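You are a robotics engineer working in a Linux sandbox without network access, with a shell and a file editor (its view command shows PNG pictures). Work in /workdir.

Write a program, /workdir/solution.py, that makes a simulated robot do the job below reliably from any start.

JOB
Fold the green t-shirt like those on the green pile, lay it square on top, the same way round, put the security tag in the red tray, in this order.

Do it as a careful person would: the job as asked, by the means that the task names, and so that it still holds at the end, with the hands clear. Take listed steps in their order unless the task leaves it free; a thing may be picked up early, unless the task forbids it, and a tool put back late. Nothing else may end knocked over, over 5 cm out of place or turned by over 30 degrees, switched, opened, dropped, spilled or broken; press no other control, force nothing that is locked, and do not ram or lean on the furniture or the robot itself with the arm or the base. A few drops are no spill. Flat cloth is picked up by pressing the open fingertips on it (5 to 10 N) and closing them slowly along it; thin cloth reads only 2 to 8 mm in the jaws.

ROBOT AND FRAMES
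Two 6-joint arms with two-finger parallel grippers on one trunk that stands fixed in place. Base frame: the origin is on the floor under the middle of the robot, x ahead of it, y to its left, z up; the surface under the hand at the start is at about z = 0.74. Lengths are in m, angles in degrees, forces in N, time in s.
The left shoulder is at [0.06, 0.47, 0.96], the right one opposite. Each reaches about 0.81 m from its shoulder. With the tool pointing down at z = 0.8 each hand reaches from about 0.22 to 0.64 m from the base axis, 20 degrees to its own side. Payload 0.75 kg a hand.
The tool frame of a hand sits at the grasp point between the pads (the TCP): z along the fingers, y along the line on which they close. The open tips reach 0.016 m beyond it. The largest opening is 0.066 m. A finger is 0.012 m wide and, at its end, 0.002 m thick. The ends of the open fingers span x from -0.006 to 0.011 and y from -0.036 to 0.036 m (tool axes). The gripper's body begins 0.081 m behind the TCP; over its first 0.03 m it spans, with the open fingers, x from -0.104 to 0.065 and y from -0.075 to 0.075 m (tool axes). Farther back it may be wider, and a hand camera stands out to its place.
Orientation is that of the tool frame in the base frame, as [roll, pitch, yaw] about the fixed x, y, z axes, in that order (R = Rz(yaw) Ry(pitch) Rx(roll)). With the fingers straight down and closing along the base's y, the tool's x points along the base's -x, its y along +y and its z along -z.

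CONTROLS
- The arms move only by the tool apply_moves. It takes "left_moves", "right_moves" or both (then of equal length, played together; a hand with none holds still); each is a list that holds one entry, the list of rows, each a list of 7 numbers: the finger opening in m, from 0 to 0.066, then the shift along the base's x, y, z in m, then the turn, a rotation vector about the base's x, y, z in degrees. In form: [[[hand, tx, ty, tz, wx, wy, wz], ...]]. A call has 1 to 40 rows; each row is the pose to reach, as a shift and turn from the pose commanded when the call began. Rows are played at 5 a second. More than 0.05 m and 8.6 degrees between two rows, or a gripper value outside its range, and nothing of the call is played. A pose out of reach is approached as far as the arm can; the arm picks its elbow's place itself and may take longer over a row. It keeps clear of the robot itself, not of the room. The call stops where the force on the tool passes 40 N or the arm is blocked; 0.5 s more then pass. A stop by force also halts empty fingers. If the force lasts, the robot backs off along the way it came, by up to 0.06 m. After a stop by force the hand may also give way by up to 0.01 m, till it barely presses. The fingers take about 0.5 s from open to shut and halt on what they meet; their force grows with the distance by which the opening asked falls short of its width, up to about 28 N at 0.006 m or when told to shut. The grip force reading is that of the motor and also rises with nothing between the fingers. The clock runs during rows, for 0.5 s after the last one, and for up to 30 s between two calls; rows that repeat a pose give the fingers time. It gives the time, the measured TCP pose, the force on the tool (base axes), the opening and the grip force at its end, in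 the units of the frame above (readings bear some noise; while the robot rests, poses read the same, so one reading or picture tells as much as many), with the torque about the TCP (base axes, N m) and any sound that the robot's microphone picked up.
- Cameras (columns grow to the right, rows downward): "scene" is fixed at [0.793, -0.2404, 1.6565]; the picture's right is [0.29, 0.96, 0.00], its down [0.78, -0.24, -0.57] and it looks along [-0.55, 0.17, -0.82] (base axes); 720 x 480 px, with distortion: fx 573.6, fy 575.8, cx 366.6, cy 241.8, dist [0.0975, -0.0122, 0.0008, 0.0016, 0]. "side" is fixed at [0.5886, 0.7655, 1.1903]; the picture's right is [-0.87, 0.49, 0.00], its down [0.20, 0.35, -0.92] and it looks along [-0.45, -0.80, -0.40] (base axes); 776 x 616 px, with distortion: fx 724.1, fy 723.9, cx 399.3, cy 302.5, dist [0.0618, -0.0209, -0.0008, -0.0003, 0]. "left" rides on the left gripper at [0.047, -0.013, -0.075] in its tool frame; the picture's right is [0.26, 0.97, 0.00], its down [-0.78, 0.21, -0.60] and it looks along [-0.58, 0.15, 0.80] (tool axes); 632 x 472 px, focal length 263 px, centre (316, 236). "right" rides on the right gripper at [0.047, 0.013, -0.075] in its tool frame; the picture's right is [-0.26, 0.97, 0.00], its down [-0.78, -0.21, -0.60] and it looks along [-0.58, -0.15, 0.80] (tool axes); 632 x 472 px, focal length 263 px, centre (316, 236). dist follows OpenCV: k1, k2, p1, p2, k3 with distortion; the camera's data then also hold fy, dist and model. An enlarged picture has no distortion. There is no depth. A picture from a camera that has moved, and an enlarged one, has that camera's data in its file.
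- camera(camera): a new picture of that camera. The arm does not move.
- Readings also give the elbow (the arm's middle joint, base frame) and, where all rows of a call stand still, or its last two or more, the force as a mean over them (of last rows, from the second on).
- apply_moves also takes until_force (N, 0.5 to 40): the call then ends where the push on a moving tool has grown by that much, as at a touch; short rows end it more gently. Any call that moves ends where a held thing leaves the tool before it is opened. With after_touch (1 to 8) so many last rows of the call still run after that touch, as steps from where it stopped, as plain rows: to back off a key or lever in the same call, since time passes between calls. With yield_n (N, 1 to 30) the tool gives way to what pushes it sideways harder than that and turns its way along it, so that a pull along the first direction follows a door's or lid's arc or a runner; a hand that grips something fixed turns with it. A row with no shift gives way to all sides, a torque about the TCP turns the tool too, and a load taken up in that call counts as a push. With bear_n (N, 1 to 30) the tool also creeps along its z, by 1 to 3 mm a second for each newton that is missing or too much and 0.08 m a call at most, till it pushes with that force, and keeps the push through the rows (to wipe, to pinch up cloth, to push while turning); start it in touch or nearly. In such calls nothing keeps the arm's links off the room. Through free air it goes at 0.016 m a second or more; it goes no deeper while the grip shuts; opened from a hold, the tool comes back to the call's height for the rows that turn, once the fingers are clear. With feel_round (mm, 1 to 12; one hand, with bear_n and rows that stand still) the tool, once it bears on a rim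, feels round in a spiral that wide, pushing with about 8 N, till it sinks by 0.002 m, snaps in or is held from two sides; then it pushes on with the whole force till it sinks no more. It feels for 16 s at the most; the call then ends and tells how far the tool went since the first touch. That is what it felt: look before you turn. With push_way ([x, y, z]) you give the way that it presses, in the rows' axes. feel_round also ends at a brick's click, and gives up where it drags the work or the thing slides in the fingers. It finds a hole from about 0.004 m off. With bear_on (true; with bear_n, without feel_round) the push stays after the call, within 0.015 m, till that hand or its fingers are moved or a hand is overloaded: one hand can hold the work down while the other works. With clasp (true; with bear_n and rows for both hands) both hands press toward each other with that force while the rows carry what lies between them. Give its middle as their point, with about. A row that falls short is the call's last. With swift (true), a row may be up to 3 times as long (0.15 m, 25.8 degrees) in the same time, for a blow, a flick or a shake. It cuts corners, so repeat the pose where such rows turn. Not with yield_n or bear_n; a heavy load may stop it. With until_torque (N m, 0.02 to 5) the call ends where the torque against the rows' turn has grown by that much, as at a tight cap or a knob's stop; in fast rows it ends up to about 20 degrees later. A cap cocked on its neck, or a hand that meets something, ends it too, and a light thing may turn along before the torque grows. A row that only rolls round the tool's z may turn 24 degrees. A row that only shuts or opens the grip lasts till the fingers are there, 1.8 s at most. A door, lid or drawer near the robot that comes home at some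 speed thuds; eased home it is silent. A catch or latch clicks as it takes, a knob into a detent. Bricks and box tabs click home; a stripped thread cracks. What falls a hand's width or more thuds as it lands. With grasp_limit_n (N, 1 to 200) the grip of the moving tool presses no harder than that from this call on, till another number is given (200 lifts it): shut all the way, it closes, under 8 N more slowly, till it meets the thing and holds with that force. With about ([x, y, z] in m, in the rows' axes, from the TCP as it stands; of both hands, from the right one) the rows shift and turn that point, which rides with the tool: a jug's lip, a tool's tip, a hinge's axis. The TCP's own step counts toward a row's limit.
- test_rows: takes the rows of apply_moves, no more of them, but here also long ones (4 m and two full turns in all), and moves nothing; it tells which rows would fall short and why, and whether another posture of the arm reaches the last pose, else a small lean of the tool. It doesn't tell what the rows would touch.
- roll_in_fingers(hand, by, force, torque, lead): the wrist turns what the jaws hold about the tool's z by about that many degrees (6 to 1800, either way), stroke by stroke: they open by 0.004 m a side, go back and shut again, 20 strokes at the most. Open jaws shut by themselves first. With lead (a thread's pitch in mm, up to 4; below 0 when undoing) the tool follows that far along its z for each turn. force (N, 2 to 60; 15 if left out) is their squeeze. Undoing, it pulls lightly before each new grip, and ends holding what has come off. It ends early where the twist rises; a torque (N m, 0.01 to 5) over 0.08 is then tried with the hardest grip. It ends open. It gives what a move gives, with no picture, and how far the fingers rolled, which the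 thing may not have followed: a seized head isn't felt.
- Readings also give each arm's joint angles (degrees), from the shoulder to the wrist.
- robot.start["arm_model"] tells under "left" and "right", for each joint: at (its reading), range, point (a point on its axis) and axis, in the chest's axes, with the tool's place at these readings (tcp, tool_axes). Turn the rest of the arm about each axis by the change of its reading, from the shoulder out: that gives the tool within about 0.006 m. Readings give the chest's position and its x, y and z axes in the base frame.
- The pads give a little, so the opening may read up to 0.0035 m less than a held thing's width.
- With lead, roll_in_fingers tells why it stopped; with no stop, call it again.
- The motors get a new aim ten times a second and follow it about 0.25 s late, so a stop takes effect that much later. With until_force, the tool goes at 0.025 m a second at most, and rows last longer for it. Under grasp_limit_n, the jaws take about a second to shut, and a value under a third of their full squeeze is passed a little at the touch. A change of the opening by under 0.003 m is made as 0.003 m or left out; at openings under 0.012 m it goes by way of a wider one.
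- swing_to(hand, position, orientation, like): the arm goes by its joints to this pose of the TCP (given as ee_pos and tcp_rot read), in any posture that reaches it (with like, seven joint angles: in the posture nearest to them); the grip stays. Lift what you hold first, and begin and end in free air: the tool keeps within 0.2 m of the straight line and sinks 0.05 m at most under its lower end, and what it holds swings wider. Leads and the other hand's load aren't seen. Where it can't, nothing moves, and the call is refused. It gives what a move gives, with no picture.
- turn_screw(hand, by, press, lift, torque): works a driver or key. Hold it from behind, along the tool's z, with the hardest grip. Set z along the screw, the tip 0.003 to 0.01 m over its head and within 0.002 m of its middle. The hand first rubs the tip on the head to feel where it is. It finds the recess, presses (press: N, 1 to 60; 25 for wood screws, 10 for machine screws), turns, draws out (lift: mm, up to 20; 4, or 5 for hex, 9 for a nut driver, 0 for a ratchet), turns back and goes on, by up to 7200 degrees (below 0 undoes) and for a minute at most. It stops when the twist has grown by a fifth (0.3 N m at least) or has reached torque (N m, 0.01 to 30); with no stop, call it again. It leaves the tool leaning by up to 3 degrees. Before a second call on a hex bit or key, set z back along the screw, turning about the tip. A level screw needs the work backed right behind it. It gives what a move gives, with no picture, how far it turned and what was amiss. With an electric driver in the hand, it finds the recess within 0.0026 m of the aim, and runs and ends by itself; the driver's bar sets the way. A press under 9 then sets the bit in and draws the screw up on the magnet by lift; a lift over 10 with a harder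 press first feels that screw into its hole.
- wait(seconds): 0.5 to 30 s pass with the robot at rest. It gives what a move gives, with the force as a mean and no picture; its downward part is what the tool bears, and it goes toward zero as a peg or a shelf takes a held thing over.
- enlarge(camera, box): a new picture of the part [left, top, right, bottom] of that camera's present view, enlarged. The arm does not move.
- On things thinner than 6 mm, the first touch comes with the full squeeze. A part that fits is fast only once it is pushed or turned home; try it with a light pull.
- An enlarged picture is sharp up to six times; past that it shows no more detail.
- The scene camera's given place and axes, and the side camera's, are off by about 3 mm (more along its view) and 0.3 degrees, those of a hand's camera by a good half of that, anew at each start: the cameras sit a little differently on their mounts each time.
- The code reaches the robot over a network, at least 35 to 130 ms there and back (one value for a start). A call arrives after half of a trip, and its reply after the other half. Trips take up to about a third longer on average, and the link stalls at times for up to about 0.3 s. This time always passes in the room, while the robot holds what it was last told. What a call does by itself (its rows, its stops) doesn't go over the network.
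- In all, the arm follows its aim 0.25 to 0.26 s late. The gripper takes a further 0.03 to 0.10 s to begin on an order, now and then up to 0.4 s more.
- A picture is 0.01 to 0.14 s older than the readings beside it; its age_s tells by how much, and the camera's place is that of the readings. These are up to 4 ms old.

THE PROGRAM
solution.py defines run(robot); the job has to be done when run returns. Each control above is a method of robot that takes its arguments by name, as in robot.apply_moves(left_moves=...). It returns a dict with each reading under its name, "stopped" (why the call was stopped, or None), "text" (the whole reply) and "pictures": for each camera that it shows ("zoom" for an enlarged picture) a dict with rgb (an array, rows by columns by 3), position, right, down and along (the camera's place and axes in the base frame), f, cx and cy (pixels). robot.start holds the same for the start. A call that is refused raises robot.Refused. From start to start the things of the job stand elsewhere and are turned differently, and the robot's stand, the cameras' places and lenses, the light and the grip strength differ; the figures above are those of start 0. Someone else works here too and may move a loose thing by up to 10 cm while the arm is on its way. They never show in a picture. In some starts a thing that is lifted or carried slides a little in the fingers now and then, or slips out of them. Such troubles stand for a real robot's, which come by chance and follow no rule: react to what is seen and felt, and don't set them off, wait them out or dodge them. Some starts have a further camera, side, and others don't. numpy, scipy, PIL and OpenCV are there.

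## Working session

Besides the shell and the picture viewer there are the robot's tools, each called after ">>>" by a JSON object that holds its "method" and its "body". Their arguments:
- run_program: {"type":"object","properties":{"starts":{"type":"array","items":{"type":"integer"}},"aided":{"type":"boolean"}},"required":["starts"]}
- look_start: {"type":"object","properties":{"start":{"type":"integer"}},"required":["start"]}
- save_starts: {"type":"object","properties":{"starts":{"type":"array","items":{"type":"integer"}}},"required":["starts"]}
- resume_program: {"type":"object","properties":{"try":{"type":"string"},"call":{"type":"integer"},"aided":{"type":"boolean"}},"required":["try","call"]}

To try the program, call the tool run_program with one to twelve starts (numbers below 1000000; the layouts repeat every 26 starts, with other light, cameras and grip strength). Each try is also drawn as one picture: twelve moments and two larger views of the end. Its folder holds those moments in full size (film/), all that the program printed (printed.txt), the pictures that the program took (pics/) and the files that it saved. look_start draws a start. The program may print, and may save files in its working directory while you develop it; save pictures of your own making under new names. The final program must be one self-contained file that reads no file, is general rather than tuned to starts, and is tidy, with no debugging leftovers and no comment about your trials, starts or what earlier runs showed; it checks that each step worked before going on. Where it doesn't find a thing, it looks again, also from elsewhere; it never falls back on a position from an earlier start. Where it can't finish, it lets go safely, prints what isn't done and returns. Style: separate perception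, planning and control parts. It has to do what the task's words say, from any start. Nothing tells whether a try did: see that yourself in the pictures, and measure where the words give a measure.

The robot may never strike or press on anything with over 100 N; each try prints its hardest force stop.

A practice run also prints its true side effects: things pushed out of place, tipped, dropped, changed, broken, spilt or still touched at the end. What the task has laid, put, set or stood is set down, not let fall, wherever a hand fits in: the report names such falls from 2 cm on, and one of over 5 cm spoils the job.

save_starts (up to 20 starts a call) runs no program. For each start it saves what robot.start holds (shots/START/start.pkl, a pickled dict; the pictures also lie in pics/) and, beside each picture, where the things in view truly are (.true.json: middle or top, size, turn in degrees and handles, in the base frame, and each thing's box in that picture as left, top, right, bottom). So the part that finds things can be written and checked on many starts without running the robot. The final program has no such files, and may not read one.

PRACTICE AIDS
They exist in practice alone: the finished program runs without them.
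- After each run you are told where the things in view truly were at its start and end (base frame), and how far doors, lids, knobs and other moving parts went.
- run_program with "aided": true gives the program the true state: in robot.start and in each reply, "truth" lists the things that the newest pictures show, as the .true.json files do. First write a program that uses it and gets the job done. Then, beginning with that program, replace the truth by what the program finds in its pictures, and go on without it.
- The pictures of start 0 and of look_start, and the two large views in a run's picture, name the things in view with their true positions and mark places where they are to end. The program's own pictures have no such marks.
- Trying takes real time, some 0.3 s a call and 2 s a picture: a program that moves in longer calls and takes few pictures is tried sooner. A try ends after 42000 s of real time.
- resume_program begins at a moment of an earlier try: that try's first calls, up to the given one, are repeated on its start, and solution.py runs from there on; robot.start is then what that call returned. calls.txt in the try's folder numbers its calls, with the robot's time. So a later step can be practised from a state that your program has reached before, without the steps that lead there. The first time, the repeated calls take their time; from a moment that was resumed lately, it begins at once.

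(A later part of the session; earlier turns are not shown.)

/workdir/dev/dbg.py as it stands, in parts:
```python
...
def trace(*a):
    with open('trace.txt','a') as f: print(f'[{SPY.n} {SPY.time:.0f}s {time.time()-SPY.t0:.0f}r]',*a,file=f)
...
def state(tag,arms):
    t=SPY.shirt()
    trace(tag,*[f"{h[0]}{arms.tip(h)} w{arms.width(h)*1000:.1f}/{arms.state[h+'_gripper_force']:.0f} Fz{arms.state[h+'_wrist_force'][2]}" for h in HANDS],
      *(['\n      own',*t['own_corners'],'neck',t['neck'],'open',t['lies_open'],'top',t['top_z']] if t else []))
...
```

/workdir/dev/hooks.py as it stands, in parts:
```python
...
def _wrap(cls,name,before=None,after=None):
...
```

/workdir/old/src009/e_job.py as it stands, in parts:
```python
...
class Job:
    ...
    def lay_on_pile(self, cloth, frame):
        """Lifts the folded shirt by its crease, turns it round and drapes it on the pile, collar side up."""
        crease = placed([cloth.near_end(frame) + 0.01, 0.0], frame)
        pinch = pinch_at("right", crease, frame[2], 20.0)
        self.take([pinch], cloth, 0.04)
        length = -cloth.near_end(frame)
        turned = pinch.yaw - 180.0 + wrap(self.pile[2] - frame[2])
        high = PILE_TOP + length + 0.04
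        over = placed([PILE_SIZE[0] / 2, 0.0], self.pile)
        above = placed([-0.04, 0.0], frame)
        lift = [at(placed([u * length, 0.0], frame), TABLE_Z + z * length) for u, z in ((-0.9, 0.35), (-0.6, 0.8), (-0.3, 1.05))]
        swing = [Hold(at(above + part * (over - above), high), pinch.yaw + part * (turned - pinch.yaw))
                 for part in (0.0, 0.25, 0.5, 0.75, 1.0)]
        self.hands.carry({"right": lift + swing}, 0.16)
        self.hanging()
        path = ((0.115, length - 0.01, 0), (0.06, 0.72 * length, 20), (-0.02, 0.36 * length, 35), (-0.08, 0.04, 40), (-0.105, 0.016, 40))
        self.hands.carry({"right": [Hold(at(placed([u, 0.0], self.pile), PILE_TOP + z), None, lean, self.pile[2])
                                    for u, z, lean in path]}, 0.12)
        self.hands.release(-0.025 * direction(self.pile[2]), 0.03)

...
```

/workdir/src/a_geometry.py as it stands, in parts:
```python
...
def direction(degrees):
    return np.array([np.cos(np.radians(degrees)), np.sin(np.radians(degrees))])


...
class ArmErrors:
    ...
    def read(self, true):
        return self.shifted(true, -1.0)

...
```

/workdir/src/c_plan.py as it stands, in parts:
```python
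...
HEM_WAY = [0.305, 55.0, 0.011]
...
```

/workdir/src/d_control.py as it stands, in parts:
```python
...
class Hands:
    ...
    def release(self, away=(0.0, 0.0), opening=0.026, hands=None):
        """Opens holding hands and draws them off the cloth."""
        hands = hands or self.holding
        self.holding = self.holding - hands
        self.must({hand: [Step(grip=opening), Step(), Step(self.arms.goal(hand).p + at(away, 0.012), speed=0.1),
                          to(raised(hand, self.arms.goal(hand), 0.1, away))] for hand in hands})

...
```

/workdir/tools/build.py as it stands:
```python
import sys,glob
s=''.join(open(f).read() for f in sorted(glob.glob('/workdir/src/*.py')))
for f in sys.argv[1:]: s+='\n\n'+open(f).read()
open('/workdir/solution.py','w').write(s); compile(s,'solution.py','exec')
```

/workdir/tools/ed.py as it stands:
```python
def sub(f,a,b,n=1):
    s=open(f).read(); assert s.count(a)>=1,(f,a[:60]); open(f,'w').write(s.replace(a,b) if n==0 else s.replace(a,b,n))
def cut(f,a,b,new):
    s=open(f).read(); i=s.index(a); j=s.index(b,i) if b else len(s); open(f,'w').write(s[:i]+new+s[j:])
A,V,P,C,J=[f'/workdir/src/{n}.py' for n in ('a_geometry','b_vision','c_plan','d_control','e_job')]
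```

```bash
cd /workdir && cat src/e_job.py
```

```text
# ======================================================================
# The job
# ======================================================================

FOLDING, STACKING, TAG_AWAY = "fold the shirt", "lay it square on the pile", "put the tag in the tray"
PILE_BACK, TRAY_BACK = "put the pile back", "put the tray back"
COLLAR_SLACK = 0.019        # so far the laid shirt's collar may lie off the pile's middle line


class Job:
    def __init__(self, robot):
        self.calibration = Calibration()
        self.arms = Arms(robot, self.calibration)
        self.eyes = Eyes(robot, self.arms, self.calibration)
        self.hands = Hands(self.arms, self.eyes)
        self.undone = {FOLDING, STACKING, TAG_AWAY}
        self.table = self.cloth = self.tag = self.tray = self.tray_home = self.pile_home = None
        self.frame, self.folded = None, set()           # of the spread shirt, and its sides that are folded in
        self.pile = self.top = self.top_height = None   # the frames of the pile and of the shirt on top
        self.stretches = 0                              # later ones try other tips of the shirt
        self.beneath = None                             # the pile as seen from the shirt, once that is laid on it

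    def persist(self, step, *args, tries=3, then=None):
        """Does a step; after trouble lets go and does it anew."""
        for left in reversed(range(tries)):
            try:
                return step(*args)
            except Trouble:
                self.hands.let_go()
                if not left:
                    raise
                if then:
                    then()

    # ---------------------------------------------------------------- looking

    def calibrate(self):
        """Looks over the table and measures the arms' errors on what stands there; returns the pictures.

        It is done again if the pictures disagree, as when a thing is moved meanwhile."""
        for _ in range(3):
            views = []
            for index, poses in enumerate(zip(*(survey_poses(hand) for hand in HANDS))):
                views += self.hands.views_from(dict(zip(HANDS, poses)))
                views += [self.eyes.view(name) for name in self.eyes.fixed if index == 3]
            self.eyes.learn_fingers(views)
            self.calibration.fit(views)
            self.pile = find_pile([view for view in views if view.name in HANDS])
            views += self.look_at_pile()
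            if self.calibration.fit(views) < 1.5:
                break
        return views

    def survey(self):
        """Finds the table's edges and all things on it."""
        views = self.calibrate()
        self.table = Table(*table_edges(views))
        views = [view for view in views if view.name in HANDS]
        self.top, self.top_height = find_top_shirt(views, self.pile) or (self.top, self.top_height)
        self.pile = self.pile_home = self.top
        self.tray, self.tag = (self.find(kind, None, views) for kind in ("tray", "tag"))
        self.cloth = self.cloth_in(views) or self.look()

    def views_of(self, x, y):
        """Pictures of a place from above, by the hands that reach there."""
        return [view for holds in lookouts(x, y) for view in self.hands.views(holds)]

    def views_over(self, pile, along):
        return [view for pose in overhead_poses(pile, along) for view in self.hands.views_from({"right": pose})]

    def cloth_in(self, views):
        return find_cloth(views, [block(PILE_SIZE[0] + 0.035, PILE_SIZE[1] + 0.03, self.pile, PILE_TOP + 0.003)])

    def look(self, spot=None):
        """Looks at the shirt anew: where it is expected, else to both sides."""
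        x, y = self.table.spread[:2] - [SHIRT_LENGTH / 2, 0.0] if spot is None else spot[:2]
        for place in ((x, np.clip(y, -0.15, 0.15)), (0.45, -0.3), (0.45, 0.3)):
            cloth = self.cloth_in(self.views_of(*place))
            if cloth:
                self.cloth, self.frame = cloth, None if self.frame is None else cloth.fit(self.frame, self.folded)
                return cloth
        raise Trouble("the shirt is not to be seen")

    def find(self, kind, near, views=()):
        """The tray or the tag: in some pictures, else looked for around its last place, else all over the table."""
        state = find_thing(views, kind, near)
        if state is None and near is not None:
            state = find_thing(self.views_of(*near[:2]), kind, near)
        for y in (-0.45, 0.0, 0.35, -0.65):
            if state is None:
                state = find_thing(self.views_of(0.42, y), kind)
        if state is None:
            raise Trouble(f"the {kind} is not to be seen")
        return state

    def look_at_pile(self):
        """Finds the pile by its top shirt, near its last place or else along the table; returns the pictures."""
        last = [] if self.pile is None else [self.pile]
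        for place in last + [np.array([0.5, y, 0.0]) for y in (-0.2, -0.4, -0.6)]:
            views = self.views_over(place, -0.035)
            found = find_top_shirt(views, place)
            if found is not None:
                self.top, self.top_height = found
                self.pile = self.top if self.beneath is None else frame_from(self.beneath, self.top)
                return views
        raise Trouble("the pile is not to be seen")

    # ---------------------------------------------------------------- the tray, the tag and the pile

    def approach(self, kind, state, hand, stages):
        """Comes down to the tray or the tag through the Holds that stages gives for it; follows it if it has moved."""
        stage, searched = 0, False
        for _ in range(8):
            holds = stages(state)
            if stage == 0:
                self.hands.travel({**self.hands.idle(), hand: carrying(hand, *holds[0])})
            else:
                self.hands.place(hand, carrying(hand, *holds[stage]))
            before, seen = state, find_thing([self.eyes.view(hand)], kind, state)
            if seen is None and not searched:
                state, stage, searched = self.find(kind, state), 0, True
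                continue
            state = state if seen is None else seen
            stage = stage + 1 if distance(state[:2], before[:2]) < 0.02 else 0
            if stage == len(holds):
                return state
        raise Trouble(f"the {kind} could not be approached")

    def move_tray(self, goal):
        """Lifts the tray a little by its left wall and sets it down in another frame."""
        def over(frame, spot, z):
            yaw = wrap(2 * frame[2]) / 2
            return Hold(at(placed(spot, (*frame[:2], yaw)), TABLE_Z + z), yaw)

        wall = (0.0, TRAY_SIZE[1] / 2 - 0.003)
        start = self.tray = self.approach("tray", self.tray, "left", lambda frame: [over(frame, (-0.01, 0.01), 0.2)])
        self.tray_home = start if self.tray_home is None else self.tray_home
        self.undone.add(TRAY_BACK)
        self.hands.must({"left": [to(carrying("left", *over(start, wall, 0.055)), 0.04)]})
        self.hands.grasp("left", over(start, wall, 0.013), 0.0005)
        self.hands.bring("left", [over(start, wall, 0.025), over(goal, wall, 0.025)])
        self.hands.set_down("left", over(goal, wall, 0.015), 0.035)
        self.tray = self.find("tray", goal)
        if distance(self.tray[:2], goal[:2]) > 0.025 or abs(wrap(2 * (self.tray[2] - goal[2]))) > 30.0:
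            raise Trouble("the tray does not stand where it should")

    def move_tag(self, hand, goal):
        """Carries the tag low over the table to a spot, or into the tray if the goal is that."""
        pile = Box(self.pile, PILE_SIZE, PILE_TOP + 0.01 if self.beneath is None else STACK_TOP + 0.005)
        tray = Box(self.tray, TRAY_SIZE, TABLE_Z + TRAY_SIZE[2])
        around = ([pile], goal[2]) if goal is self.tray else ([pile, tray],)
        holds = []

        def stages(tag):
            if not holds or distance(holds[0].tip[:2], tag[:2]) > 0.02:
                holds[:] = level_holds(hand, self.table.tag_way(hand, tag, goal, pile, tray), *around)
            return [holds[0]._replace(tip=at(tag, TABLE_Z + z)) for z in (0.12, 0.045)]

        self.tag = self.approach("tag", self.tag, hand, stages)
        self.hands.grasp(hand, holds[0]._replace(tip=at(self.tag, holds[0].tip[2])), 0.03)
        self.hands.bring(hand, holds[1:-1])
        self.tag = np.r_[goal[:2], 0.0]
        self.hands.set_down(hand, holds[-1], OPEN)

    def slide_pile(self, goal):
        """Presses on the pile and slides it into a frame."""
        for within in (0.012, 0.015, 0.025, 0.035):
            way, turn = goal[:2] - self.pile[:2], wrap(goal[2] - self.pile[2])
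            if near_to(self.pile, goal, within, 500.0 * within):
                return
            if within == 0.035:
                raise Trouble("the pile did not slide into place")
            self.undone.add(PILE_BACK)
            self.hands.slide(self.pile, goal[:2] + 0.012 * unit(way), PILE_TOP, 1.08 * turn)
            self.pile = goal
            self.look_at_pile()

    def push_pile(self, goal):
        """Pushes the pile into a frame by its sides, so that the shirt on top stays as it lies."""
        for count in range(8):
            if near_to(self.pile, goal, 0.02 + 0.002 * count, 12.0 + count):
                break
            push = pile_push(self.pile, goal, self.tag)
            if push is None:
                break
            self.hands.push("right", push[1])
            self.pile = push[0]
            self.look_at_pile()

    def make_room(self):
        """Moves the tray, the tag and the pile out of the shirt's way."""
        berth = self.table.tray_berth(self.tray)
        if berth is not None:
            self.persist(self.move_tray, berth)
        aside = self.table.pile_berth(self.pile_home)
        berth = self.table.tag_berth(self.tag, [self.pile_home, aside, self.table.pile_dock(aside)])
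        if berth is not None:
            self.persist(self.move_tag, "right", berth)
            self.tag = self.find("tag", self.tag)
        self.persist(self.slide_pile, aside, then=self.look_at_pile)

    def put_back(self):
        """Returns the pile and the tray to their places."""
        if PILE_BACK in self.undone:
            move = self.slide_pile if self.beneath is None else self.push_pile
            self.persist(move, self.pile_home, then=self.look_at_pile)
            if near_to(self.pile, self.pile_home, 0.045, 27.0):
                self.undone.remove(PILE_BACK)
        if TRAY_BACK in self.undone:
            self.persist(self.move_tray, self.tray_home)
            self.undone.remove(TRAY_BACK)

    def put_tag_in_tray(self):
        for _ in range(7):
            self.tray, self.tag = self.find("tray", self.tray), self.find("tag", self.tag)
            if (np.abs(seen_from(self.tag[:2], self.tray)) < np.array(TRAY_SIZE[:2]) / 2 - 0.015).all():
                return self.undone.remove(TAG_AWAY)
            try:
                self.move_tag(*self.table.tag_leg(self.tag, self.tray, self.pile))
            except Trouble:
                self.hands.let_go()
        raise Trouble("the tag did not get into the tray")

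    # ---------------------------------------------------------------- spreading

    def take(self, plan, opening=0.036):
        """Pinches the shirt as a plan says; looks and plans anew if it has moved or is missed."""
        for attempt in range(3):
            pinches = plan(self.cloth)
            if not pinches or None in pinches:
                raise Trouble("the shirt is out of reach")
            views = self.hands.hover(pinches, opening)
            there = all(self.cloth.still_in(view, pinch.spot) for view, pinch in zip(views, pinches))
            if (there or attempt or self.hands.holding) and self.hands.pinch(pinches, opening):
                return pinches
            if self.hands.holding:
                break
            self.look(self.cloth.centre)
        raise Trouble("the shirt could not be pinched")

    def fetch(self, handle):
        """Brings the tip that a handle picks within the left hand's reach; returns the handle that picks it there.

        A heap is slid; a shirt that is too wide for that is drawn by the tip."""
        shift = [max(0.5, self.table.near + 0.22), self.table.y + 0.05] - handle(self.cloth)
        if self.cloth.outline[:, 1].max() + shift[1] < self.table.y + 0.27:
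            spot = points_of(self.cloth.field < 0.8 * self.cloth.field.min()).mean(0)
            self.hands.slide(spot, spot + shift, TABLE_Z + 0.025)
            self.look(spot + shift)
            return handle
        if nearer_hand(handle(self.cloth)) == "left":
            return handle
        pinch, = self.take(lambda cloth: [tip_pinch(cloth, "right", handle(cloth))], 0.044)
        x, y = max(self.table.near + 0.04, 0.32), self.table.y
        self.hands.carry({"right": [at(pinch.spot, 0.9), (0.56, y - 0.12, 1.2), (0.58, y - 0.12, 1.16),
                                    (x + 0.12, y - 0.04, 0.95), (x, y + 0.04, 0.765)]})
        self.hands.release(opening=0.04)
        self.look()
        return lambda cloth: min(cloth.tips(), key=lambda tip: distance(tip, (x - 0.01, y + 0.05)))

    def stretch(self, rank):
        """Hangs the shirt from a tip, takes the tip farthest from that too, and lays it out between them."""
        def handle(cloth):
            return cloth.handle(rank)

        first = tip_pinch(self.cloth, "left", handle(self.cloth))
        fetched = self.fetch(handle) if first is None or first.lean > 30.0 else handle
        first, = self.take(lambda cloth: [tip_pinch(cloth, "left", fetched(cloth))], 0.044)
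        x, y = max(0.48, self.table.near + 0.2), self.table.y
        self.hands.carry({"left": [at(first.spot, 0.9), (x, y - 0.08, 1.23), (x, y - 0.1, 1.19),
                                   (x, y + 0.06, 0.98), (x, y + 0.27, 0.8)]})
        self.cloth = self.cloth_in(self.hands.views({"right": Hold((x - 0.15, y - 0.16, 1.08), 0.0)}))
        if not self.cloth:
            raise Trouble("the shirt is not to be seen")
        held = self.arms.tip("left")[:2]
        second, = self.take(lambda cloth: [tip_pinch(cloth, "right", cloth.trailing(held))], 0.044)
        half = min(0.22, distance(second.spot[:2], held) / 2 + 0.025)
        start = max(self.table.near + 0.02, 0.27)
        path = ((x - 0.06, 0.95), (start, 1.1), (start, 1.06), (start + 0.15, 0.92), (start + 0.35, 0.765))
        self.hands.carry({hand: [(ahead, y + SIDE[hand] * half, z) for ahead, z in path] for hand in HANDS})
        # The right sleeve is turned in on top, so that it cannot end up under the shirt.
        tuck = ((0.005, 0.03, 0.8), (0.015, 0.08, 0.8), (0.025, 0.115, 0.775))
        self.hands.carry({"right": [(start + 0.35 - back, y - half + inward, z) for back, inward, z in tuck]}, 0.14)
        self.hands.release(opening=0.04)

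    def lay_by_hem(self, hem):
        """Lifts the shirt by the corners of its hem and draws it out flat toward the robot."""
        self.take(lambda cloth: hem_pinches(cloth, hem))
        span = HEM_WIDTH - 0.034
        y, end = self.table.y, self.table.spread[0] - SHIRT_LENGTH + 0.02
        top = TABLE_Z + SHIRT_LENGTH + 0.025
        far, farther = farthest_for_both(y, span, top), farthest_for_both(y, span, top - 0.06)
        path = ((hem[0] + 0.05, 0.86, 0), (far - 0.2, top - 0.1, 0), (far - 0.1, top, 0), (far, top, 0),
                (farther, top - 0.06, 0), ((farther + end) / 2 + 0.02, 0.93, 20), (end + 0.05, 0.785, 15),
                (end, TABLE_Z + 0.015, 0))
        self.hands.carry({hand: [Hold((x, y + SIDE[hand] * span / 2, z), -90.0 * SIDE[hand], lean, 0.0)
                                 for x, z, lean in path] for hand in HANDS})
        self.hands.release((-0.008, 0.0))

    def spread(self):
        """Works on the shirt until it lies flat, face down, with its hem toward the robot."""
        lays, amiss = 0, False
        for _ in range(10):
            hem = None if amiss else hem_to_lift(self.cloth)
            if hem is None:
                self.stretches += 1
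                self.stretch(max(self.stretches - 2, 0) % 3)
            elif hem[0] < self.table.near + 0.004:
                spot = placed([0.2, 0.0], hem)
                self.hands.slide(spot, spot + [0.07, 0.0], TABLE_Z + 0.008)
                hem = None
            else:
                self.lay_by_hem(hem)
            cloth = self.look()
            lays, amiss = 0 if hem is None else lays + 1, False
            if lays:
                frame = cloth.fit(self.table.spread)
                share = cloth.share(placed(BODY_OUTLINE, frame), self.table.near)
                collar_out = frame[0] > self.table.spread[0] - 0.028 and (cloth.collar_depth(frame) > 0.006 or lays > 2)
                amiss = cloth.printed or share < (0.905 if lays > 1 else 0.7) or lays > 3
                if not amiss and collar_out and (share > 0.94 or lays > 1):
                    self.frame = frame
                    return
        raise Trouble("the shirt did not spread")

    # ---------------------------------------------------------------- folding

    def fold_over(self, plan, side):
        """Takes points of one side of the shirt over to their goals, if a plan finds any."""
        if not plan(self.cloth):
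            return
        pinches = self.take(plan)
        self.hands.carry({pinch.hand: fold_path(pinch, self.arms.tip(pinch.hand)) for pinch in pinches}, 0.16)
        self.hands.release(-0.015 * side * across(direction(self.frame[2])))
        self.folded.add(side)
        self.look()

    def fold_side(self, side):
        extent = self.cloth.sleeve_extent(self.frame, side)
        self.fold_over(lambda cloth: whole_side_fold(cloth, self.frame, side, self.table.near), side)
        self.fold_over(lambda cloth: sleeve_tuck(self.frame, side, extent), side)

    def fold_rest(self, side, part):
        self.fold_over(lambda cloth: side_fold(cloth, self.frame, side, part, self.table.near), side)

    def fold_sides(self):
        """Folds both sides in, and then what still stands out, so that a strip as wide as the pile is left."""
        for side in (1, -1):
            self.persist(self.fold_side, side, then=self.look)
        for part in (HEM, ANYWHERE):
            self.push_on()
            for side in (1, -1):
                self.persist(self.fold_rest, side, part, then=self.look)
        self.push_on()

    def strip(self):
        """The frame of the strip that the side folds have left."""
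        frame, widths = self.cloth.strip(self.frame)
        if widths.min() < 0.115 or widths.max() > PILE_SIZE[1] + 0.04:
            raise Trouble("the shirt does not lie as a strip")
        return frame

    def push_on(self):
        """Slides the shirt away from the robot if its hem lies too near to be pinched."""
        hem = self.frame[0] - SHIRT_LENGTH
        if hem < max(self.table.near - 0.015, NEAREST_X - 0.03):
            shift = np.array([max(self.table.near + 0.03, NEAREST_X + 0.01) - hem, 0.0])
            spot = placed([-0.14, 0.0], self.frame)
            spot[0] = min(spot[0], 0.61 - shift[0])
            self.hands.slide(spot, spot + shift, TABLE_Z + 0.015)
            self.look()

    def fold_half(self):
        """Lays the hem on the shoulders; returns the frame of the package, x toward its collar."""
        nearest = max(NEAREST_X, self.table.near + 0.008)
        pinches = self.take(lambda cloth: end_pinches(cloth, self.strip(), -0.38, -1, 0.01, nearest))
        frame = self.strip()
        paths = half_fold(self.cloth, frame, pinches)
        self.hands.carry(paths, 0.14)
        self.hands.release(0.012 * direction(frame[2]))
        package, size = self.look(paths["left"][-1].tip[:2] - [0.08, 0.07]).box(frame[2])
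        if np.abs(size + SETTLING - PILE_SIZE).max() > 0.028:
            raise Trouble("the shirt did not fold in half")
        self.frame = None
        return package

    # ---------------------------------------------------------------- stacking

    def turn_round(self, package):
        """Slides the package nearer, its crease turned away from the robot; returns its frame, x toward the crease."""
        for _ in range(3):
            if distance(package[:2], self.table.turning[:2]) > 0.04:
                self.hands.slide(package, self.table.turning, TABLE_Z + 0.012)
                package = self.look(self.table.turning).box(package[2])[0]
        package = package - [0.0, 0.0, 180.0]
        for goal in (self.table.turning, self.table.lifting, self.table.lifting):
            turn = wrap(goal[2] - package[2])
            if distance(package[:2], goal[:2]) > 0.025 or abs(turn) > 14.0:
                self.hands.slide(package, goal, TABLE_Z + 0.012, 1.08 * turn)
                package = self.look(goal).box(goal[2])[0]
        return package

    def lay_on_pile(self, package):
        """Lifts the package by its crease and draws it onto the pile from beyond, collar side up."""
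        def plan(cloth):
            return end_pinches(cloth, cloth.box(package[2])[0], 0.05, 1, 0.01)

        if plan(self.cloth) is None:
            raise Trouble("the folded shirt is out of reach")
        self.persist(self.slide_pile, self.table.pile_dock(self.pile, hull(self.cloth.outline), plan(self.cloth)[1]),
                     then=self.look_at_pile)
        pinches = self.take(plan, 0.044)
        transfer = Transfer(*self.cloth.box(package[2]), pinches)
        self.hands.carry(transfer.lift(self.pile), 0.12)
        self.drape(transfer)
        self.hands.release(-0.012 * direction(self.pile[2]), 0.03)
        self.look_at_stack()

    def drape(self, transfer):
        self.hands.settle(HANDS, 0.004)
        self.hands.carry(transfer.lay(self.pile), 0.12)

    def look_at_stack(self):
        """Finds how the shirt lies on the pile, which has stayed in its place, and whether that is square."""
        pile = self.pile
        views = self.look_at_pile()
        if self.top_height < PILE_TOP + 0.008 or distance(self.top[:2], pile[:2]) > 0.07:
            raise Trouble("the shirt does not lie on the pile")
        self.pile, self.beneath = pile, frame_in(pile, self.top)
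        views += self.views_over(pile, 0.06)
        self.undone.add(STACKING)
        if max(abs(collar_offset(self.top, pile)), overhang(views, pile).max()) < 0.025:
            self.undone.remove(STACKING)
        return views

    def square_up(self):
        """Slides the chest of the laid shirt until its collar lies on the pile's middle line."""
        for _ in range(2):
            if abs(collar_offset(self.top, self.pile)) > COLLAR_SLACK:
                self.hands.slide(*collar_slide(self.top, self.pile), STACK_TOP - 0.01)
                self.look_at_stack()

    # ---------------------------------------------------------------- all steps

    def fold_and_stack(self):
        self.make_room()
        self.persist(self.spread, then=self.look)
        self.fold_sides()
        package = self.persist(self.fold_half, then=self.look)
        self.undone.discard(FOLDING)
        self.lay_on_pile(self.turn_round(package))

    def begin_anew(self):
        self.undone.add(FOLDING)
        self.frame, self.folded, self.stretches = None, set(), 0
        if distance(self.look().centre, self.pile[:2]) < PILE_SIZE[0] / 2:
            raise Trouble("the shirt lies in disorder on the pile")

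    def do(self):
        self.persist(self.survey, tries=2)
        try:
            self.persist(self.fold_and_stack, then=self.begin_anew)
            self.persist(self.square_up, then=self.look_at_stack)
        finally:
            self.put_back()
        self.put_tag_in_tray()


def run(robot):
    job = Job(robot)
    try:
        job.do()
        job.hands.travel(job.hands.idle())
    except (Trouble, robot.Refused) as trouble:
        print(f"Stopped: {trouble}")
        job.hands.let_go()
    if job.undone:
        print("Not done:", "; ".join(sorted(job.undone)))
```

```bash
cd /workdir && cat src/d_control.py && cat dev/force.py dev/hooks.py dev/top.py && ls tools runs | tail -100 | tr '\n' ' '
```

```text
# ======================================================================
# Control: the arms and the cameras
# ======================================================================

Step = namedtuple("Step", "p R grip speed", defaults=(None, None, None, 0.24))
ROW_TIME, MOST_ROWS = 0.2, 40


class Arms:
    """Moves the hands to true poses and keeps track of what they were last told."""

    def __init__(self, robot, calibration):
        self.robot, self.calibration = robot, calibration
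        self.state = robot.start
        self.aim = {hand: self.read(hand) for hand in HANDS}
        self.wish = dict(self.aim)
        self.grip = {hand: OPEN for hand in HANDS}

    def read(self, hand):
        turn = Rotation.from_euler("xyz", self.state[hand + "_tcp_rot"], degrees=True)
        return Pose(np.array(self.state[hand + "_ee_pos"]), turn.as_matrix())

    def pose(self, hand):
        return self.calibration.arms[hand].true(self.read(hand))

    def goal(self, hand):
        return self.calibration.arms[hand].true(self.aim[hand])

    def tip(self, hand):
        pose = self.pose(hand)
        return pose.p + TIP * pose.R[:, 2]

    def width(self, hand):
        return self.state[hand + "_width"]

    def rows(self, steps):
        """Read-frame poses and openings, row by row, for lists of steps that the hands take together."""
        poses = {hand: self.goal(hand) for hand in steps}
        rows = {hand: [] for hand in steps}
        for together in zip(*steps.values()):
            count, legs = 1, {}
            for hand, step in zip(steps, together):
                start = poses[hand]
                end = Pose(start.p if step.p is None else np.asarray(step.p, float),
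                           start.R if step.R is None else step.R)
                turn = turn_vector(end.R @ start.R.T)
                count = max(count, distance(end.p, start.p) / (step.speed * ROW_TIME), np.linalg.norm(turn) / 7.8)
                legs[hand], poses[hand] = (start, end.p - start.p, turn), end
                if step.grip is not None:
                    self.grip[hand] = step.grip
            count = int(np.ceil(count - 1e-6))
            for hand, (start, shift, turn) in legs.items():
                for part in np.arange(1, count + 1) / count:
                    pose = Pose(start.p + shift * part, turn_matrix(turn * part) @ start.R)
                    rows[hand].append((self.calibration.arms[hand].read(pose), self.grip[hand]))
        return self.spaced(rows)

    def spaced(self, rows):
        """The same rows, with more between those that lie too far apart."""
        result = {hand: [] for hand in rows}
        last = {hand: self.aim[hand] for hand in rows}
        for together in zip(*rows.values()):
            legs = {hand: (pose.p - last[hand].p, turn_vector(pose.R @ last[hand].R.T), grip)
                    for hand, (pose, grip) in zip(rows, together)}
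            count = max(int(max(np.linalg.norm(shift) / 0.0498, np.linalg.norm(turn) / 8.5)) + 1
                        for shift, turn, _ in legs.values())
            for hand, (shift, turn, grip) in legs.items():
                result[hand] += [(Pose(last[hand].p + shift * part, turn_matrix(turn * part) @ last[hand].R), grip)
                                 for part in np.arange(1, count + 1) / count]
                last[hand] = result[hand][-1][0]
        return result

    def move(self, steps, **options):
        """Plays {hand: [Step, ...]}, and goes on after rows that fall short; returns why it stopped, or None."""
        rows = self.rows(steps)
        self.wish.update({hand: rows[hand][-1][0] for hand in rows})
        stopped = short = None
        while not stopped and all(rows.values()):
            moves = {hand + "_moves": [[[float(grip), *map(float, pose.p - self.aim[hand].p),
                                         *map(float, turn_vector(pose.R @ self.aim[hand].R.T))]
                                        for pose, grip in rows[hand][:MOST_ROWS]]] for hand in rows}
            self.state = self.robot.apply_moves(**moves, **options)
            stopped, short = self.state["stopped"], re.search(r"out of reach\D*(\d+)", self.state["text"])
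            played = max(int(short[1]), 1) if short else MOST_ROWS
            self.aim.update({hand: rows[hand][:played][-1][0] for hand in rows})
            rows = {hand: rows[hand][played:] for hand in rows}
        for hand in rows:
            self.take_up(hand, 1.0 if stopped or "bear_n" in options else 0.0 if short else 0.4)
        return stopped

    def miss(self, hand):
        return distance(self.wish[hand].p, self.read(hand).p)

    def correct(self, hands):
        """Takes out what some hands have come to rest short of their last poses."""
        for hand in hands:
            self.take_up(hand, 1.0)
        return self.move({hand: [to(self.calibration.arms[hand].true(self.wish[hand])), Step()] for hand in hands})

    def take_up(self, hand, share):
        """Moves the pose that a hand is believed to be told toward the one that it reads."""
        aim, read = self.aim[hand], self.read(hand)
        self.aim[hand] = Pose(aim.p + share * (read.p - aim.p),
                              turn_matrix(share * turn_vector(read.R @ aim.R.T)) @ aim.R)

    def force(self, hand):
        return float(np.linalg.norm(self.state[hand + "_wrist_force"]))


class Eyes:
    """Takes pictures and gives them their true camera poses."""

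    def __init__(self, robot, arms, calibration):
        self.robot, self.arms, self.calibration = robot, arms, calibration
        self.fixed = [name for name in ("scene", "side") if name in robot.start["pictures"]]
        self.fingers = {}

    def view(self, name):
        picture = self.robot.camera(camera=name)["pictures"][name]
        view = View(name, picture, self.arms.read(name) if name in HANDS else None)
        view.pose = self.calibration.camera(view)
        if name in self.fingers:
            view.hide(self.fingers[name])
        return view

    def learn_fingers(self, views):
        """The open fingers are what stays dark in all pictures of a hand's camera."""
        for hand in HANDS:
            own = [view for view in views if view.name == hand]
            dark = np.max([view.image.max(2) for view in own], axis=0) < 0.45
            self.fingers[hand] = grown(opened(dark, 2), 4)
            for view in own:
                view.hide(self.fingers[hand])


def to(pose, grip=None, speed=0.24):
    return Step(pose.p, pose.R, grip, speed)


class Hands:
    """What the hands do with things: look at them, pinch, carry and let go."""

    SAFE_Z = TABLE_Z + 0.14

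    def __init__(self, arms, eyes):
        self.arms, self.eyes = arms, eyes
        self.yaw = {hand: 0.0 for hand in HANDS}
        self.holding = set()

    def must(self, steps, **options):
        stopped = self.arms.move(steps, **options)
        if stopped:
            raise Trouble(stopped)
        if "bear_n" not in options and self.settle(steps, 0.045) > 0.06:
            raise Trouble("a hand fell short of its pose")

    def settle(self, hands, within=0.002):
        """Corrects hands that rest farther than so much off their poses and press on nothing; returns the miss left."""
        for _ in range(2):
            off = [hand for hand in hands if self.arms.miss(hand) > within and self.arms.force(hand) < 22.0]
            stopped = off and self.arms.correct(off)
            if stopped:
                raise Trouble(stopped)
        return max(self.arms.miss(hand) for hand in hands)

    def place(self, hand, pose):
        """Takes a hand exactly to a pose."""
        self.must({hand: [to(pose, None, 0.12), Step()]})
        self.settle([hand])

    def travel(self, poses, grip=OPEN, rest=0):
        """Takes empty hands to poses, rising clear of the table's things first, and rests there for some rows."""
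        steps = {}
        for hand, pose in poses.items():
            now = self.arms.goal(hand)
            tip = now.p + TIP * now.R[:, 2]
            clear = raised(hand, now, self.SAFE_Z - tip[2]) if tip[2] < self.SAFE_Z - 0.01 else now
            opening = grip[hand] if isinstance(grip, dict) else grip
            steps[hand] = [to(clear), to(halfway(hand, clear, pose), opening), to(pose)] + [Step()] * rest
        self.must(steps)

    def resting(self, hand):
        return carrying(hand, np.array([0.33, 0.4 * SIDE[hand], 1.06]), 0.0)

    def idle(self):
        """The resting poses of the hands that hold no cloth."""
        return {hand: self.resting(hand) for hand in HANDS if hand not in self.holding}

    def views(self, holds):
        """Pictures from hands that stand as some Holds say."""
        return self.views_from({hand: carrying(hand, drawn_in(hand, hold.tip, 0.62), *hold[1:])
                                for hand, hold in holds.items()})

    def views_from(self, poses):
        self.travel({**self.idle(), **poses}, rest=1)
        return [self.eyes.view(hand) for hand in poses]

    def hover(self, pinches, opening):
        """Brings hands over their spots while an idle hand gets out of the way; returns what they see."""
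        poses = self.idle()
        for pinch in pinches:
            above = pinch.spot + 0.06 * UP - 0.04 * tool(pinch.yaw, pinch.lean)[:, 2]
            poses[pinch.hand] = carrying(pinch.hand, above, pinch.yaw, pinch.lean)
            self.yaw[pinch.hand] = pinch.yaw
        self.travel(poses, {hand: opening if hand in [p.hand for p in pinches] else OPEN for hand in poses})
        return [self.eyes.view(pinch.hand) for pinch in pinches]

    def pinch(self, pinches, opening):
        """Presses the open fingertips on cloth and closes them slowly along it; lets go again unless all hold."""
        def descent(height, speed):
            return {p.hand: [to(tip_pose(p.spot + height * UP, tool(p.yaw, p.lean)), None, speed)] for p in pinches}

        hands = {p.hand for p in pinches}
        self.must(descent(0.035, 0.17))
        self.settle(sorted(hands), 0.012)
        self.must(descent(0.004, 0.08))
        closing = [Step(grip=part * opening) for part in (1, 1, 0.75, 0.5, 0.25, 0, 0)]
        stopped = self.arms.move({p.hand: closing for p in pinches}, bear_n=6, push_way=[0, 0, -1])
        self.holding |= hands
        if not stopped and min(self.arms.width(hand) for hand in hands) > 0.001:
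            return True
        self.release(opening=opening, hands=hands)
        return False

    def check_hold(self):
        for hand in self.holding:
            if self.arms.width(hand) < 0.001:
                raise Trouble(f"the {hand} hand holds no cloth")

    def carry(self, paths, speed=0.24, **options):
        """Moves holding hands through lists of Holds, or of points for their fingertips."""
        steps = {hand: [] for hand in paths}
        for hand, path in paths.items():
            for hold in path:
                hold = hold if isinstance(hold, Hold) else Hold(hold)
                self.yaw[hand] = self.yaw[hand] if hold.yaw is None else hold.yaw
                pose = carrying(hand, np.asarray(hold.tip, float), self.yaw[hand], *hold[2:])
                steps[hand].append(to(pose, None, speed))
        self.must(steps, **options)
        self.check_hold()

    def release(self, away=(0.0, 0.0), opening=0.026, hands=None):
        """Opens holding hands and draws them off the cloth."""
        hands = hands or self.holding
        self.holding = self.holding - hands
        self.must({hand: [Step(grip=opening), Step(), Step(self.arms.goal(hand).p + at(away, 0.012), speed=0.1),
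                          to(raised(hand, self.arms.goal(hand), 0.1, away))] for hand in hands})

    def let_go(self):
        """After trouble: lowers over the table what the hands may still hold, opens them and lifts them clear."""
        tips = {hand: self.arms.tip(hand) for hand in self.holding if self.arms.width(hand) > 0.001}
        lowered = {hand: [to(carrying(hand, at(np.maximum(tip[:2], [0.42, -1.0]), STACK_TOP), self.yaw[hand]))]
                   for hand, tip in tips.items() if tip[2] > STACK_TOP + 0.02}
        if lowered:
            self.arms.move(lowered)
        self.holding = set()
        clear = {hand: raised(hand, self.arms.goal(hand), 0.05) for hand in HANDS}
        self.arms.move({hand: [Step(grip=0.056), Step(), to(clear[hand])] for hand in HANDS}, grasp_limit_n=200)

    def slide(self, start, end, z, turn=0.0):
        """Presses the open fingertips on a soft thing of height z and slides and turns it on the table."""
        hand, poses = pressing(np.asarray(start[:2]), np.asarray(end[:2]), z, turn)
        self.travel({**self.idle(), hand: raised(hand, poses[0], 0.1)})
        self.must({hand: [to(raised(hand, poses[0], 0.03)), to(poses[0], None, 0.08)]})
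        self.must({hand: [Step()] * 3 + [to(pose, None, 0.1) for pose in poses[1:]] + [Step()]},
                  bear_n=4, push_way=[0, 0, -1])
        self.must({hand: [to(raised(hand, self.arms.goal(hand), height), None, 0.15) for height in (0.03, 0.1)]})

    def push(self, hand, poses):
        """Lowers the open hand beside a thing, takes it through some poses and lifts it out."""
        self.travel({**self.idle(), hand: raised(hand, poses[0], 0.13)})
        self.must({hand: [to(raised(hand, poses[0], 0.1))]})
        self.place(hand, poses[0])
        leaving = [Step(), to(poses[-1], None, 0.1), to(raised(hand, poses[-1], 0.13), None, 0.15)]
        self.must({hand: [to(pose, None, 0.07) for pose in poses[1:-1]] + leaving})

    def grasp(self, hand, hold, least):
        """Lowers the open hand about a rigid thing, closes it gently and checks that it holds it."""
        self.place(hand, carrying(hand, *hold))
        self.yaw[hand] = hold.yaw
        self.must({hand: [Step(grip=0.0), Step()]}, grasp_limit_n=15)
        if self.arms.width(hand) < least:
            raise Trouble(f"the {hand} hand closed on nothing")

    def bring(self, hand, holds, speed=0.15):
        """Carries a rigid thing through some Holds and checks that it is still held."""
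        width = self.arms.width(hand)
        self.place(hand, carrying(hand, *holds[0]))
        self.must({hand: [to(carrying(hand, *hold), None, speed) for hold in holds[1:]]})
        if self.arms.width(hand) < min(0.5 * width, width - 0.001):
            raise Trouble(f"the {hand} hand lost what it held")

    def set_down(self, hand, hold, opening):
        """Lowers a rigid thing until it stands, opens the hand and lifts it off."""
        self.place(hand, carrying(hand, *hold))
        self.must({hand: [Step()] * 5}, bear_n=3, push_way=[0, 0, -1])
        self.must({hand: [Step(grip=opening), Step(), to(raised(hand, self.arms.goal(hand), 0.06), None, 0.15)]},
                  grasp_limit_n=200)
COLLAR_SLACK=0.005
import traceback
def _wrap(cls,name,before=None,after=None):
    if not hasattr(cls,name): return
    f=getattr(cls,name)
    def g(self,*a,**k):
        if before: before(self,*a,**k)
        r=f(self,*a,**k)
        if after: after(self,r,*a,**k)
        return r
    setattr(cls,name,g)
STAGE=['start']
def _stage(n): 
    def b(self,*a,**k): STAGE[0]=n; trace('==',n)
    return b
for _n,_t in (('fetch','fetch'),('stretch','stretch'),('lay_by_hem','flat'),('fold_sides','side'),('fold_half','half'),('turn_round','turn'),('lay_on_pile','drape'),('move_tray','tray'),('move_tag','tag')): _wrap(Job,_n,before=_stage(_t))
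def _cl(self,r,views):
    shot(STAGE[0]+('1' if len(views)==1 else ''),views,lines=[r.outline[::3]] if r else []); state('seen',self.arms)
def truths(tag):
    if SPY.truth: trace(tag,[(t['name'][:6],np.round(t['centre'],3).tolist(),t.get('yaw')) for t in SPY.truth if 'centre' in t and t['name'] in('folded green t-shirt','red tray','security tag')])
_wrap(Job,'cloth_in',after=_cl)
_wrap(Job,'survey',after=lambda s,r: trace('cal',round(CALERR[0],2),'edges',round(s.table.near,3),round(s.table.left,3),'place',s.table.spread,'pile',s.pile,'tray',s.tray,'tag',s.tag))
_wrap(Hands,'pinch',before=lambda s,p,*o: trace('pinch',*[f'{q.hand} {q.spot} {q.yaw:.0f} {q.lean:.0f}' for q in p]),after=lambda s,r,*a: state('pinched '+str(r),s.arms))
_wrap(Hands,'carry',after=lambda s,r,*a,**k: state('carried',s.arms))
_wrap(Hands,'slide',before=lambda s,*a: trace('slide',*a),after=lambda s,r,*a,**k: state('slid',s.arms))

_wrap(Job,'find',after=lambda s,r,k,*a: (trace('found',k,r),truths('  true')))
_wrap(Job,'look_at_pile',after=lambda s,r: (trace('pile',s.pile,round(s.top_height,3)),truths('  true')))
LASTV=[None]
_wrap(Job,'views_of',after=lambda s,r,*a:LASTV.__setitem__(0,r))
def judge(tag):
    if not SPY.truth: return
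    t=SPY.shirt(); p=[x for x in SPY.truth if x['name']=='folded green t-shirt' and 'centre' in x and x['centre'][2]>0.785]
    if p:
        f=np.r_[p[0]['centre'][:2],p[0]['yaw']+90]; r=lambda q:np.round(1000*seen_from(np.array(q)[...,:2],f)).astype(int).tolist()
        trace('JUDGE',tag,'pile',f,'corners',r(t['corners']),'neck',r(t['neck']),'own',r(t['own_corners']),'top',t['top_z'],'open',t['lies_open'])
def _onpile(s,r,*a):
    shot('onpile',r,lines=[rectangle(*PILE_SIZE,s.pile)],z=PILE_TOP+0.015); judge(STAGE[0])
    trace('STACK',frame_in(s.top,s.pile),'collar',round(collar_offset(s.top,s.pile),3),'over',overhang(r,s.pile),'h',round(s.top_height,3))
_wrap(Job,'look_at_stack',after=_onpile)
_wrap(Job,'look_at_pile',after=lambda s,r: STAGE[0] in('back','tray','check') and s.beneath is not None and _onpile(s,r))
_wrap(Job,'square_up',before=_stage('square')); _wrap(Job,'lies_square',before=_stage('check'))
_wrap(Hands,'push',before=lambda s,h,p:trace('push',np.round(p[0].p,3),np.round(p[-2].p,3)),after=lambda s,r,*a:state('pushed',s.arms))
_pp=pile_push
def pile_push(*a):
    r=_pp(*a); trace('pushplan',a[0],'->',r and r[0],'goal',a[1]); return r
_wrap(Cloth,'sleeve_extent',after=lambda s,r,f,side:trace('reach',side,round(r,3)))
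_wrap(Arms,'correct',before=lambda s,hs:[trace('FAR',h,np.round(s.read(h).p-s.wish[h].p,3),np.round(s.wish[h].p,2)) for h in hs if s.miss(h)>0.045])
def peek(J):
    for n in ('scene','right'):
        J.eyes.robot.camera(camera=n)
        if any(t['name']=='green t-shirt' for t in SPY.truth): break
    t=SPY.shirt(); q=lambda p:np.round(1000*np.r_[seen_from(p[:2],J.pile),np.array(p[2:])-PILE_TOP]).astype(int).tolist()
    return dict(hands=[q(J.arms.tip(h)) for h in HANDS],neck=q(t['neck']),own=[q(c) for c in t['own_corners']],corners=[q(c) for c in t['corners']],top=t['top_z'])
_wrap(Job,'put_back',before=_stage('back'))
_wrap(Job,'approach',after=lambda s,r,k,*a:(trace('approached',k,r)))
_wrap(Hands,'grasp',after=lambda s,r,h,*a:trace('grasped',h,s.arms.tip(h),s.arms.width(h)))
_wrap(Hands,'let_go',before=lambda s:trace('LETGO',traceback.format_exc().strip().split('\n')[-1][-90:]))
_wrap(Cloth,'collar_depth',after=lambda s,r,*a:trace('collar',round(r,4)))
_wrap(Table,'pile_dock',after=lambda s,r,*a:trace('dock',r))
_wrap(Cloth,'fit',after=lambda s,r,*a,**k: trace('fit',r,'share',round(s.share(placed(BODY_OUTLINE,r),JOB[0].table.near),3)))
_wrap(Cloth,'box',after=lambda s,r,*a,**k: trace('box',*r))
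_wrap(Cloth,'strip',after=lambda s,r,*a,**k: trace('strip',r[0],np.round(r[1][::2],3)))
_wrap(Cloth,'still_in',after=lambda s,r,*a,**k: r or trace('MOVED?'))
JOB=[None]
_wrap(Job,'__init__',after=lambda s,r,*a: JOB.__setitem__(0,s))
_run=run
def run(robot):
    robot=spy(robot)
    try: _run(robot)
    except Exception: trace(traceback.format_exc()); print(traceback.format_exc()[-300:])
def _dump(name):
    def b(J,*a,**k):
        d={k_:v for k_,v in J.__dict__.items() if k_ in('pile','tray','tag','pile_home','tray_home','top','top_height','beneath','frame','folded','undone')}
        pickle.dump(dict(job=d,arms={h:J.calibration.arms[h].values for h in HANDS},mounts=J.calibration.mounts,edges=(J.table.near,J.table.left),
            fingers={h:np.packbits(m) for h,m in J.eyes.fingers.items()},aim={h:tuple(J.arms.aim[h]) for h in HANDS},grip=J.arms.grip,yaw=J.hands.yaw,mask=np.packbits(J.cloth.mask),args=a,state={k_:v for k_,v in J.arms.state.items() if k_!='pictures'}),open(f's{SPY.n:03d}_{name}.st','wb'))
    return b
for _n in ('fold_sides','fold_half','turn_round','lay_on_pile','square_up','put_back'): _wrap(Job,_n,before=_dump(_n))
_wrap(Arms,'correct',before=lambda s,hs:any(s.miss(h)>0.08 for h in hs) and trace('TEXT',' '.join(l for l in s.state['text'].split('\n') if not l.startswith(('left_','right_','chest','time_s')))[:400].replace('\n',' ')))
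_wrap(Job,'drape',before=lambda s,*a:trace('HANG',peek(s)))
_wrap(Hands,'must',before=lambda s,st,**k:k.get('bear_n')==3 and trace('setdown0',[np.round(s.arms.tip(h),3) for h in st]),after=lambda s,r,st,**k:k.get('bear_n')==3 and trace('setdown1',[(np.round(s.arms.tip(h),3),s.arms.width(h)) for h in st]))
CALERR=[0]
_wrap(Calibration,'fit',after=lambda s,r,*a:(CALERR.__setitem__(0,r),trace('calfit',round(r,2))))
_wrap(Hands,'release',before=lambda s,*a,**k:k.get('hands') and state('missed',s.arms))
def top_picture(views, z):
    """The plane at height z seen from above, each cell from the view that shows it best."""
    points = map_points(z)
    picture, best = np.zeros(MAP_SHAPE + (3,), np.float32), np.zeros(MAP_SHAPE, np.float32)
    for view in views:
        clear = view.sample((~view.hidden).astype(np.uint8), points)
        sight = np.linalg.norm(points - view.pose.p, axis=2)
        merit = clear * view.focal[0] ** 0.5 * (view.pose.p[2] - z) ** 2 / sight ** 3
        better = merit > best
        picture[better], best[better] = view.sample(view.image, points, cv2.INTER_LINEAR)[better], merit[better]
    return picture


022_start92 022_start94 022_start96 022_start97 023_start105 023_start110 023_start111 023_start113 023_start117 023_start118 023_start119 023_start123 023_start124 023_start125 023_start126 023_start127 024_start130 024_start132 024_start133 024_start134 024_start135 024_start138 024_start140 024_start141 024_start142 024_start146 024_start147 024_start148 025_start0 026_start157 026_start162 026_start163 026_start165 026_start169 026_start170 026_start171 026_start175 026_start176 026_start177 026_start180 026_start181 027_start157 027_start162 028_start182 028_start183 028_start184 028_start185 028_start186 028_start187 028_start190 028_start192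 028_start193 028_start194 028_start198 028_start202 029_start209 029_start214 029_start215 029_start217 029_start221 029_start222 029_start225 029_start226 029_start227 029_start230 029_start231 029_start233  tools: build.py camerr.py corn.py ed.py ends.py expo.py fitcal.py hang.py hemview.py hemw.py judge.py lay.py layouts.pkl laystat.py lib.py mock.py mont.py onpile.py path.sh plain.py pushes.py pushsim.py res.py res_show.py seq.py show.py sides.py spreads.py story.py tagways.py twofold.py 
```

```bash
cd /workdir && python3 - <<'E'
exec(open('/workdir/tools/ed.py').read())
sub(J,"self.hands.release(-0.012 * direction(self.pile[2]), 0.03)","self.hands.release(-0.025 * direction(self.pile[2]), 0.03)")
E
cat > dev/force.py <<'E'
def _variant(s,r,*a):
    k=int(round(s.arms.state['left_ee_pos'][0]*1e4))%2
    if k: HEM_WAY[:]=[0.275,90.0,0.013]
    trace('variant',HEM_WAY)
_wrap(Job,'__init__',after=_variant)
E
python3 tools/build.py dev/top.py dev/dbg.py dev/hooks.py dev/force.py && cat tools/mock.py | head -80
```

```text
"""Plays solution.py on an ideal robot with canned pictures: catches Python errors and row limits."""
import pickle,sys,os,json,glob,numpy as np
from scipy.spatial.transform import Rotation as Ro
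st=int(sys.argv[1]) if len(sys.argv)>1 else 0
G={}; exec(compile(open('/workdir/solution.py').read(),'solution.py','exec'),G)
rec,T=pickle.load(open(glob.glob(f'/workdir/runs/006_start{st}/survey.pkl')[0],'rb'))
class M:
    class Refused(Exception): pass
    def __init__(s):
        s.start=pickle.load(open(f'/workdir/shots/{st}/start.pkl','rb')); s.s={k:v for k,v in s.start.items() if k!='pictures'}; s.rec=list(rec); s.t=0
        s.truth=json.load(open(f'/workdir/shots/{st}/pics/000_scene.true.json'))['things']; s.start['truth']=s.truth; s.last={}
    def camera(s,camera):
        for i,r in enumerate(s.rec):
            if r[0]==camera: s.last[camera]=s.rec.pop(i)[1]; break
        else:
            if camera in ('left','right'): return {'pictures':{camera:s.render(camera)},'truth':s.truth}
        return {'pictures':{camera:s.last.get(camera,s.start['pictures'].get(camera))},'truth':s.truth}
    def render(s,h): return s.start['pictures'][h]
    stage=None; held=False; n=0; moved=False; rel=0; rstage=None
    def apply_moves(s,**k):
        n=set()
        if s.rstage!=G['STAGE'][0]: s.rstage=G['STAGE'][0]; s.rel=0
        if 'bear_n' in k: s.rel+=1; s.moved=True
        for h in ('left','right'):
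            if h+'_moves' in k:
                rows=np.array(k[h+'_moves'][0]); n.add(len(rows)); assert 1<=len(rows)<=40
                P=np.vstack([np.zeros(3),rows[:,1:4]]); R=Ro.from_rotvec(np.vstack([np.zeros(3),rows[:,4:]]),degrees=True)
                assert np.linalg.norm(np.diff(P,axis=0),axis=1).max()<=0.05 and np.degrees((R[1:]*R[:-1].inv()).magnitude()).max()<=8.6 and 0<=rows[:,0].min() and rows[:,0].max()<=0.066
                p0=np.array(s.s[h+'_ee_pos']); R0=Ro.from_euler('xyz',s.s[h+'_tcp_rot'],degrees=True)
                bad=[(i,round(G['leeway'](h,G['Pose'](p0+P[i],(R[i]*R0).as_matrix())))) for i in range(1,len(P))]; bad=[b for b in bad if b[1]<-1]
                if bad: print('reach',G['STAGE'][0],h,(p0+P[-1]).round(2),bad[:6])
                s.s[h+'_ee_pos']=list(p0+P[-1]); s.s[h+'_tcp_rot']=list((R[-1]*R0).as_euler('xyz',degrees=True)); s.s[h+'_width']=max(rows[-1,0],0.044 if G['STAGE'][0]=='tag' else 0.004); s.s[h+'_gripper_force']=28*(rows[-1,0]==0)
        assert len(n)==1; s.t+=0.2*n.pop()+0.6
        return dict(s.s,stopped=None,time_s=s.t,text='')
    def wait(s,seconds): s.t+=seconds; return dict(s.s,stopped=None,time_s=s.t,text='')
Job=G['Job']; placed=G['placed']; bh=G['both_halves']; H=G['HALF_SHIRT']; _ci=Job.cloth_in; CNT={}
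def cloth_in(J,views):
    st_=G['STAGE'][0]; P=J.table.spread; n=CNT[st_]=CNT.get(st_,0)+1
    if st_=='start': return _ci(J,views)
    fo=np.array([(-0.014,0),(0,0.045),(-0.03,0.088),(-0.43,0.088),(-0.43,0)]); pk=bh(np.maximum(fo,[-0.225,-1]))+[0.114,0]
    if st_=='fetch': poly=np.array([(0.07,0.1),(0.03,0.1),(-0.05,0.1),(-0.1,-0.05),(0.05,-0.1),(0.05,0.06)])+[0.45,-0.05]
    elif st_ in('stretch','line') and len(views)==1: poly=np.array([(0.48,0.27),(0.56,0.06),(0.42,-0.12),(0.4,0.06)])+[0,P[1]]
    elif st_=='stretch': poly=bh(np.array([(0.62,0.24),(0.54,0.2),(0.54,0.157),(0.33,0.157)]))+[0,P[1]]
    elif st_=='flat': poly=placed(bh(H),P)
    elif st_=='side': poly=placed([np.vstack([np.vstack([fo[:3],[(-0.25,0.088),(-0.43,0.15)],fo[4:]]),H[::-1]*[1,-1]]),np.vstack([fo,H[::-1]*[1,-1]]),bh(fo)][min(n-1,2)],P+[max(0,J.table.near+0.02-P[0]+0.43)*(n>2),0,0])
    elif st_=='half': poly=placed(pk,P-[0.114,0,0])
    else: poly=placed(pk,J.table.turning*[1,1,0] if st_=='turn' and n==1 else (J.table.turning if st_=='turn' and n==2 else J.table.lifting)+[0,0,180])
    return G['Cloth'](G['region'](poly),False)
def lap(J):
    for p in G['overhead_poses'](J.pile,-0.035): J.hands.travel({**J.hands.idle(),'right':p})
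    first=G['STAGE'][0]=='drape' and J.hands.arms.robot.r.rel and abs(J.arms.grip['left']-0.066)<1 and CNT.get('laid')
    J.top=G['frame_from']([0.01,-0.02,-7],J.pile) if first and J.beneath is None else J.pile; J.top_height=0.83; return []
_r=G['Hands'].release
def rel(s,*a,**k): CNT['laid']=G['STAGE'][0]=='drape'; return _r(s,*a,**k)
G['Hands'].release=rel
Job.cloth_in=cloth_in; _f=Job.find; Job.find=lambda J,k,near,v=():_f(J,k,near,v) if near is None else near; Job.approach=lambda J,k,s,h,f:(f(s),s)[1]; Job.look_at_pile=lap; G['overhang']=lambda *a:np.zeros(4); G['shot']=lambda *a,**k:0; G['Cloth'].still_in=lambda *a:True
if 'MOCK' in os.environ: exec(os.environ['MOCK'])
D=f'/tmp/mock/{st}'; os.makedirs(D,exist_ok=True); os.chdir(D); os.system(f'rm -f {D}/*'); m=M(); G['run'](m); print('ok',m.t)
```

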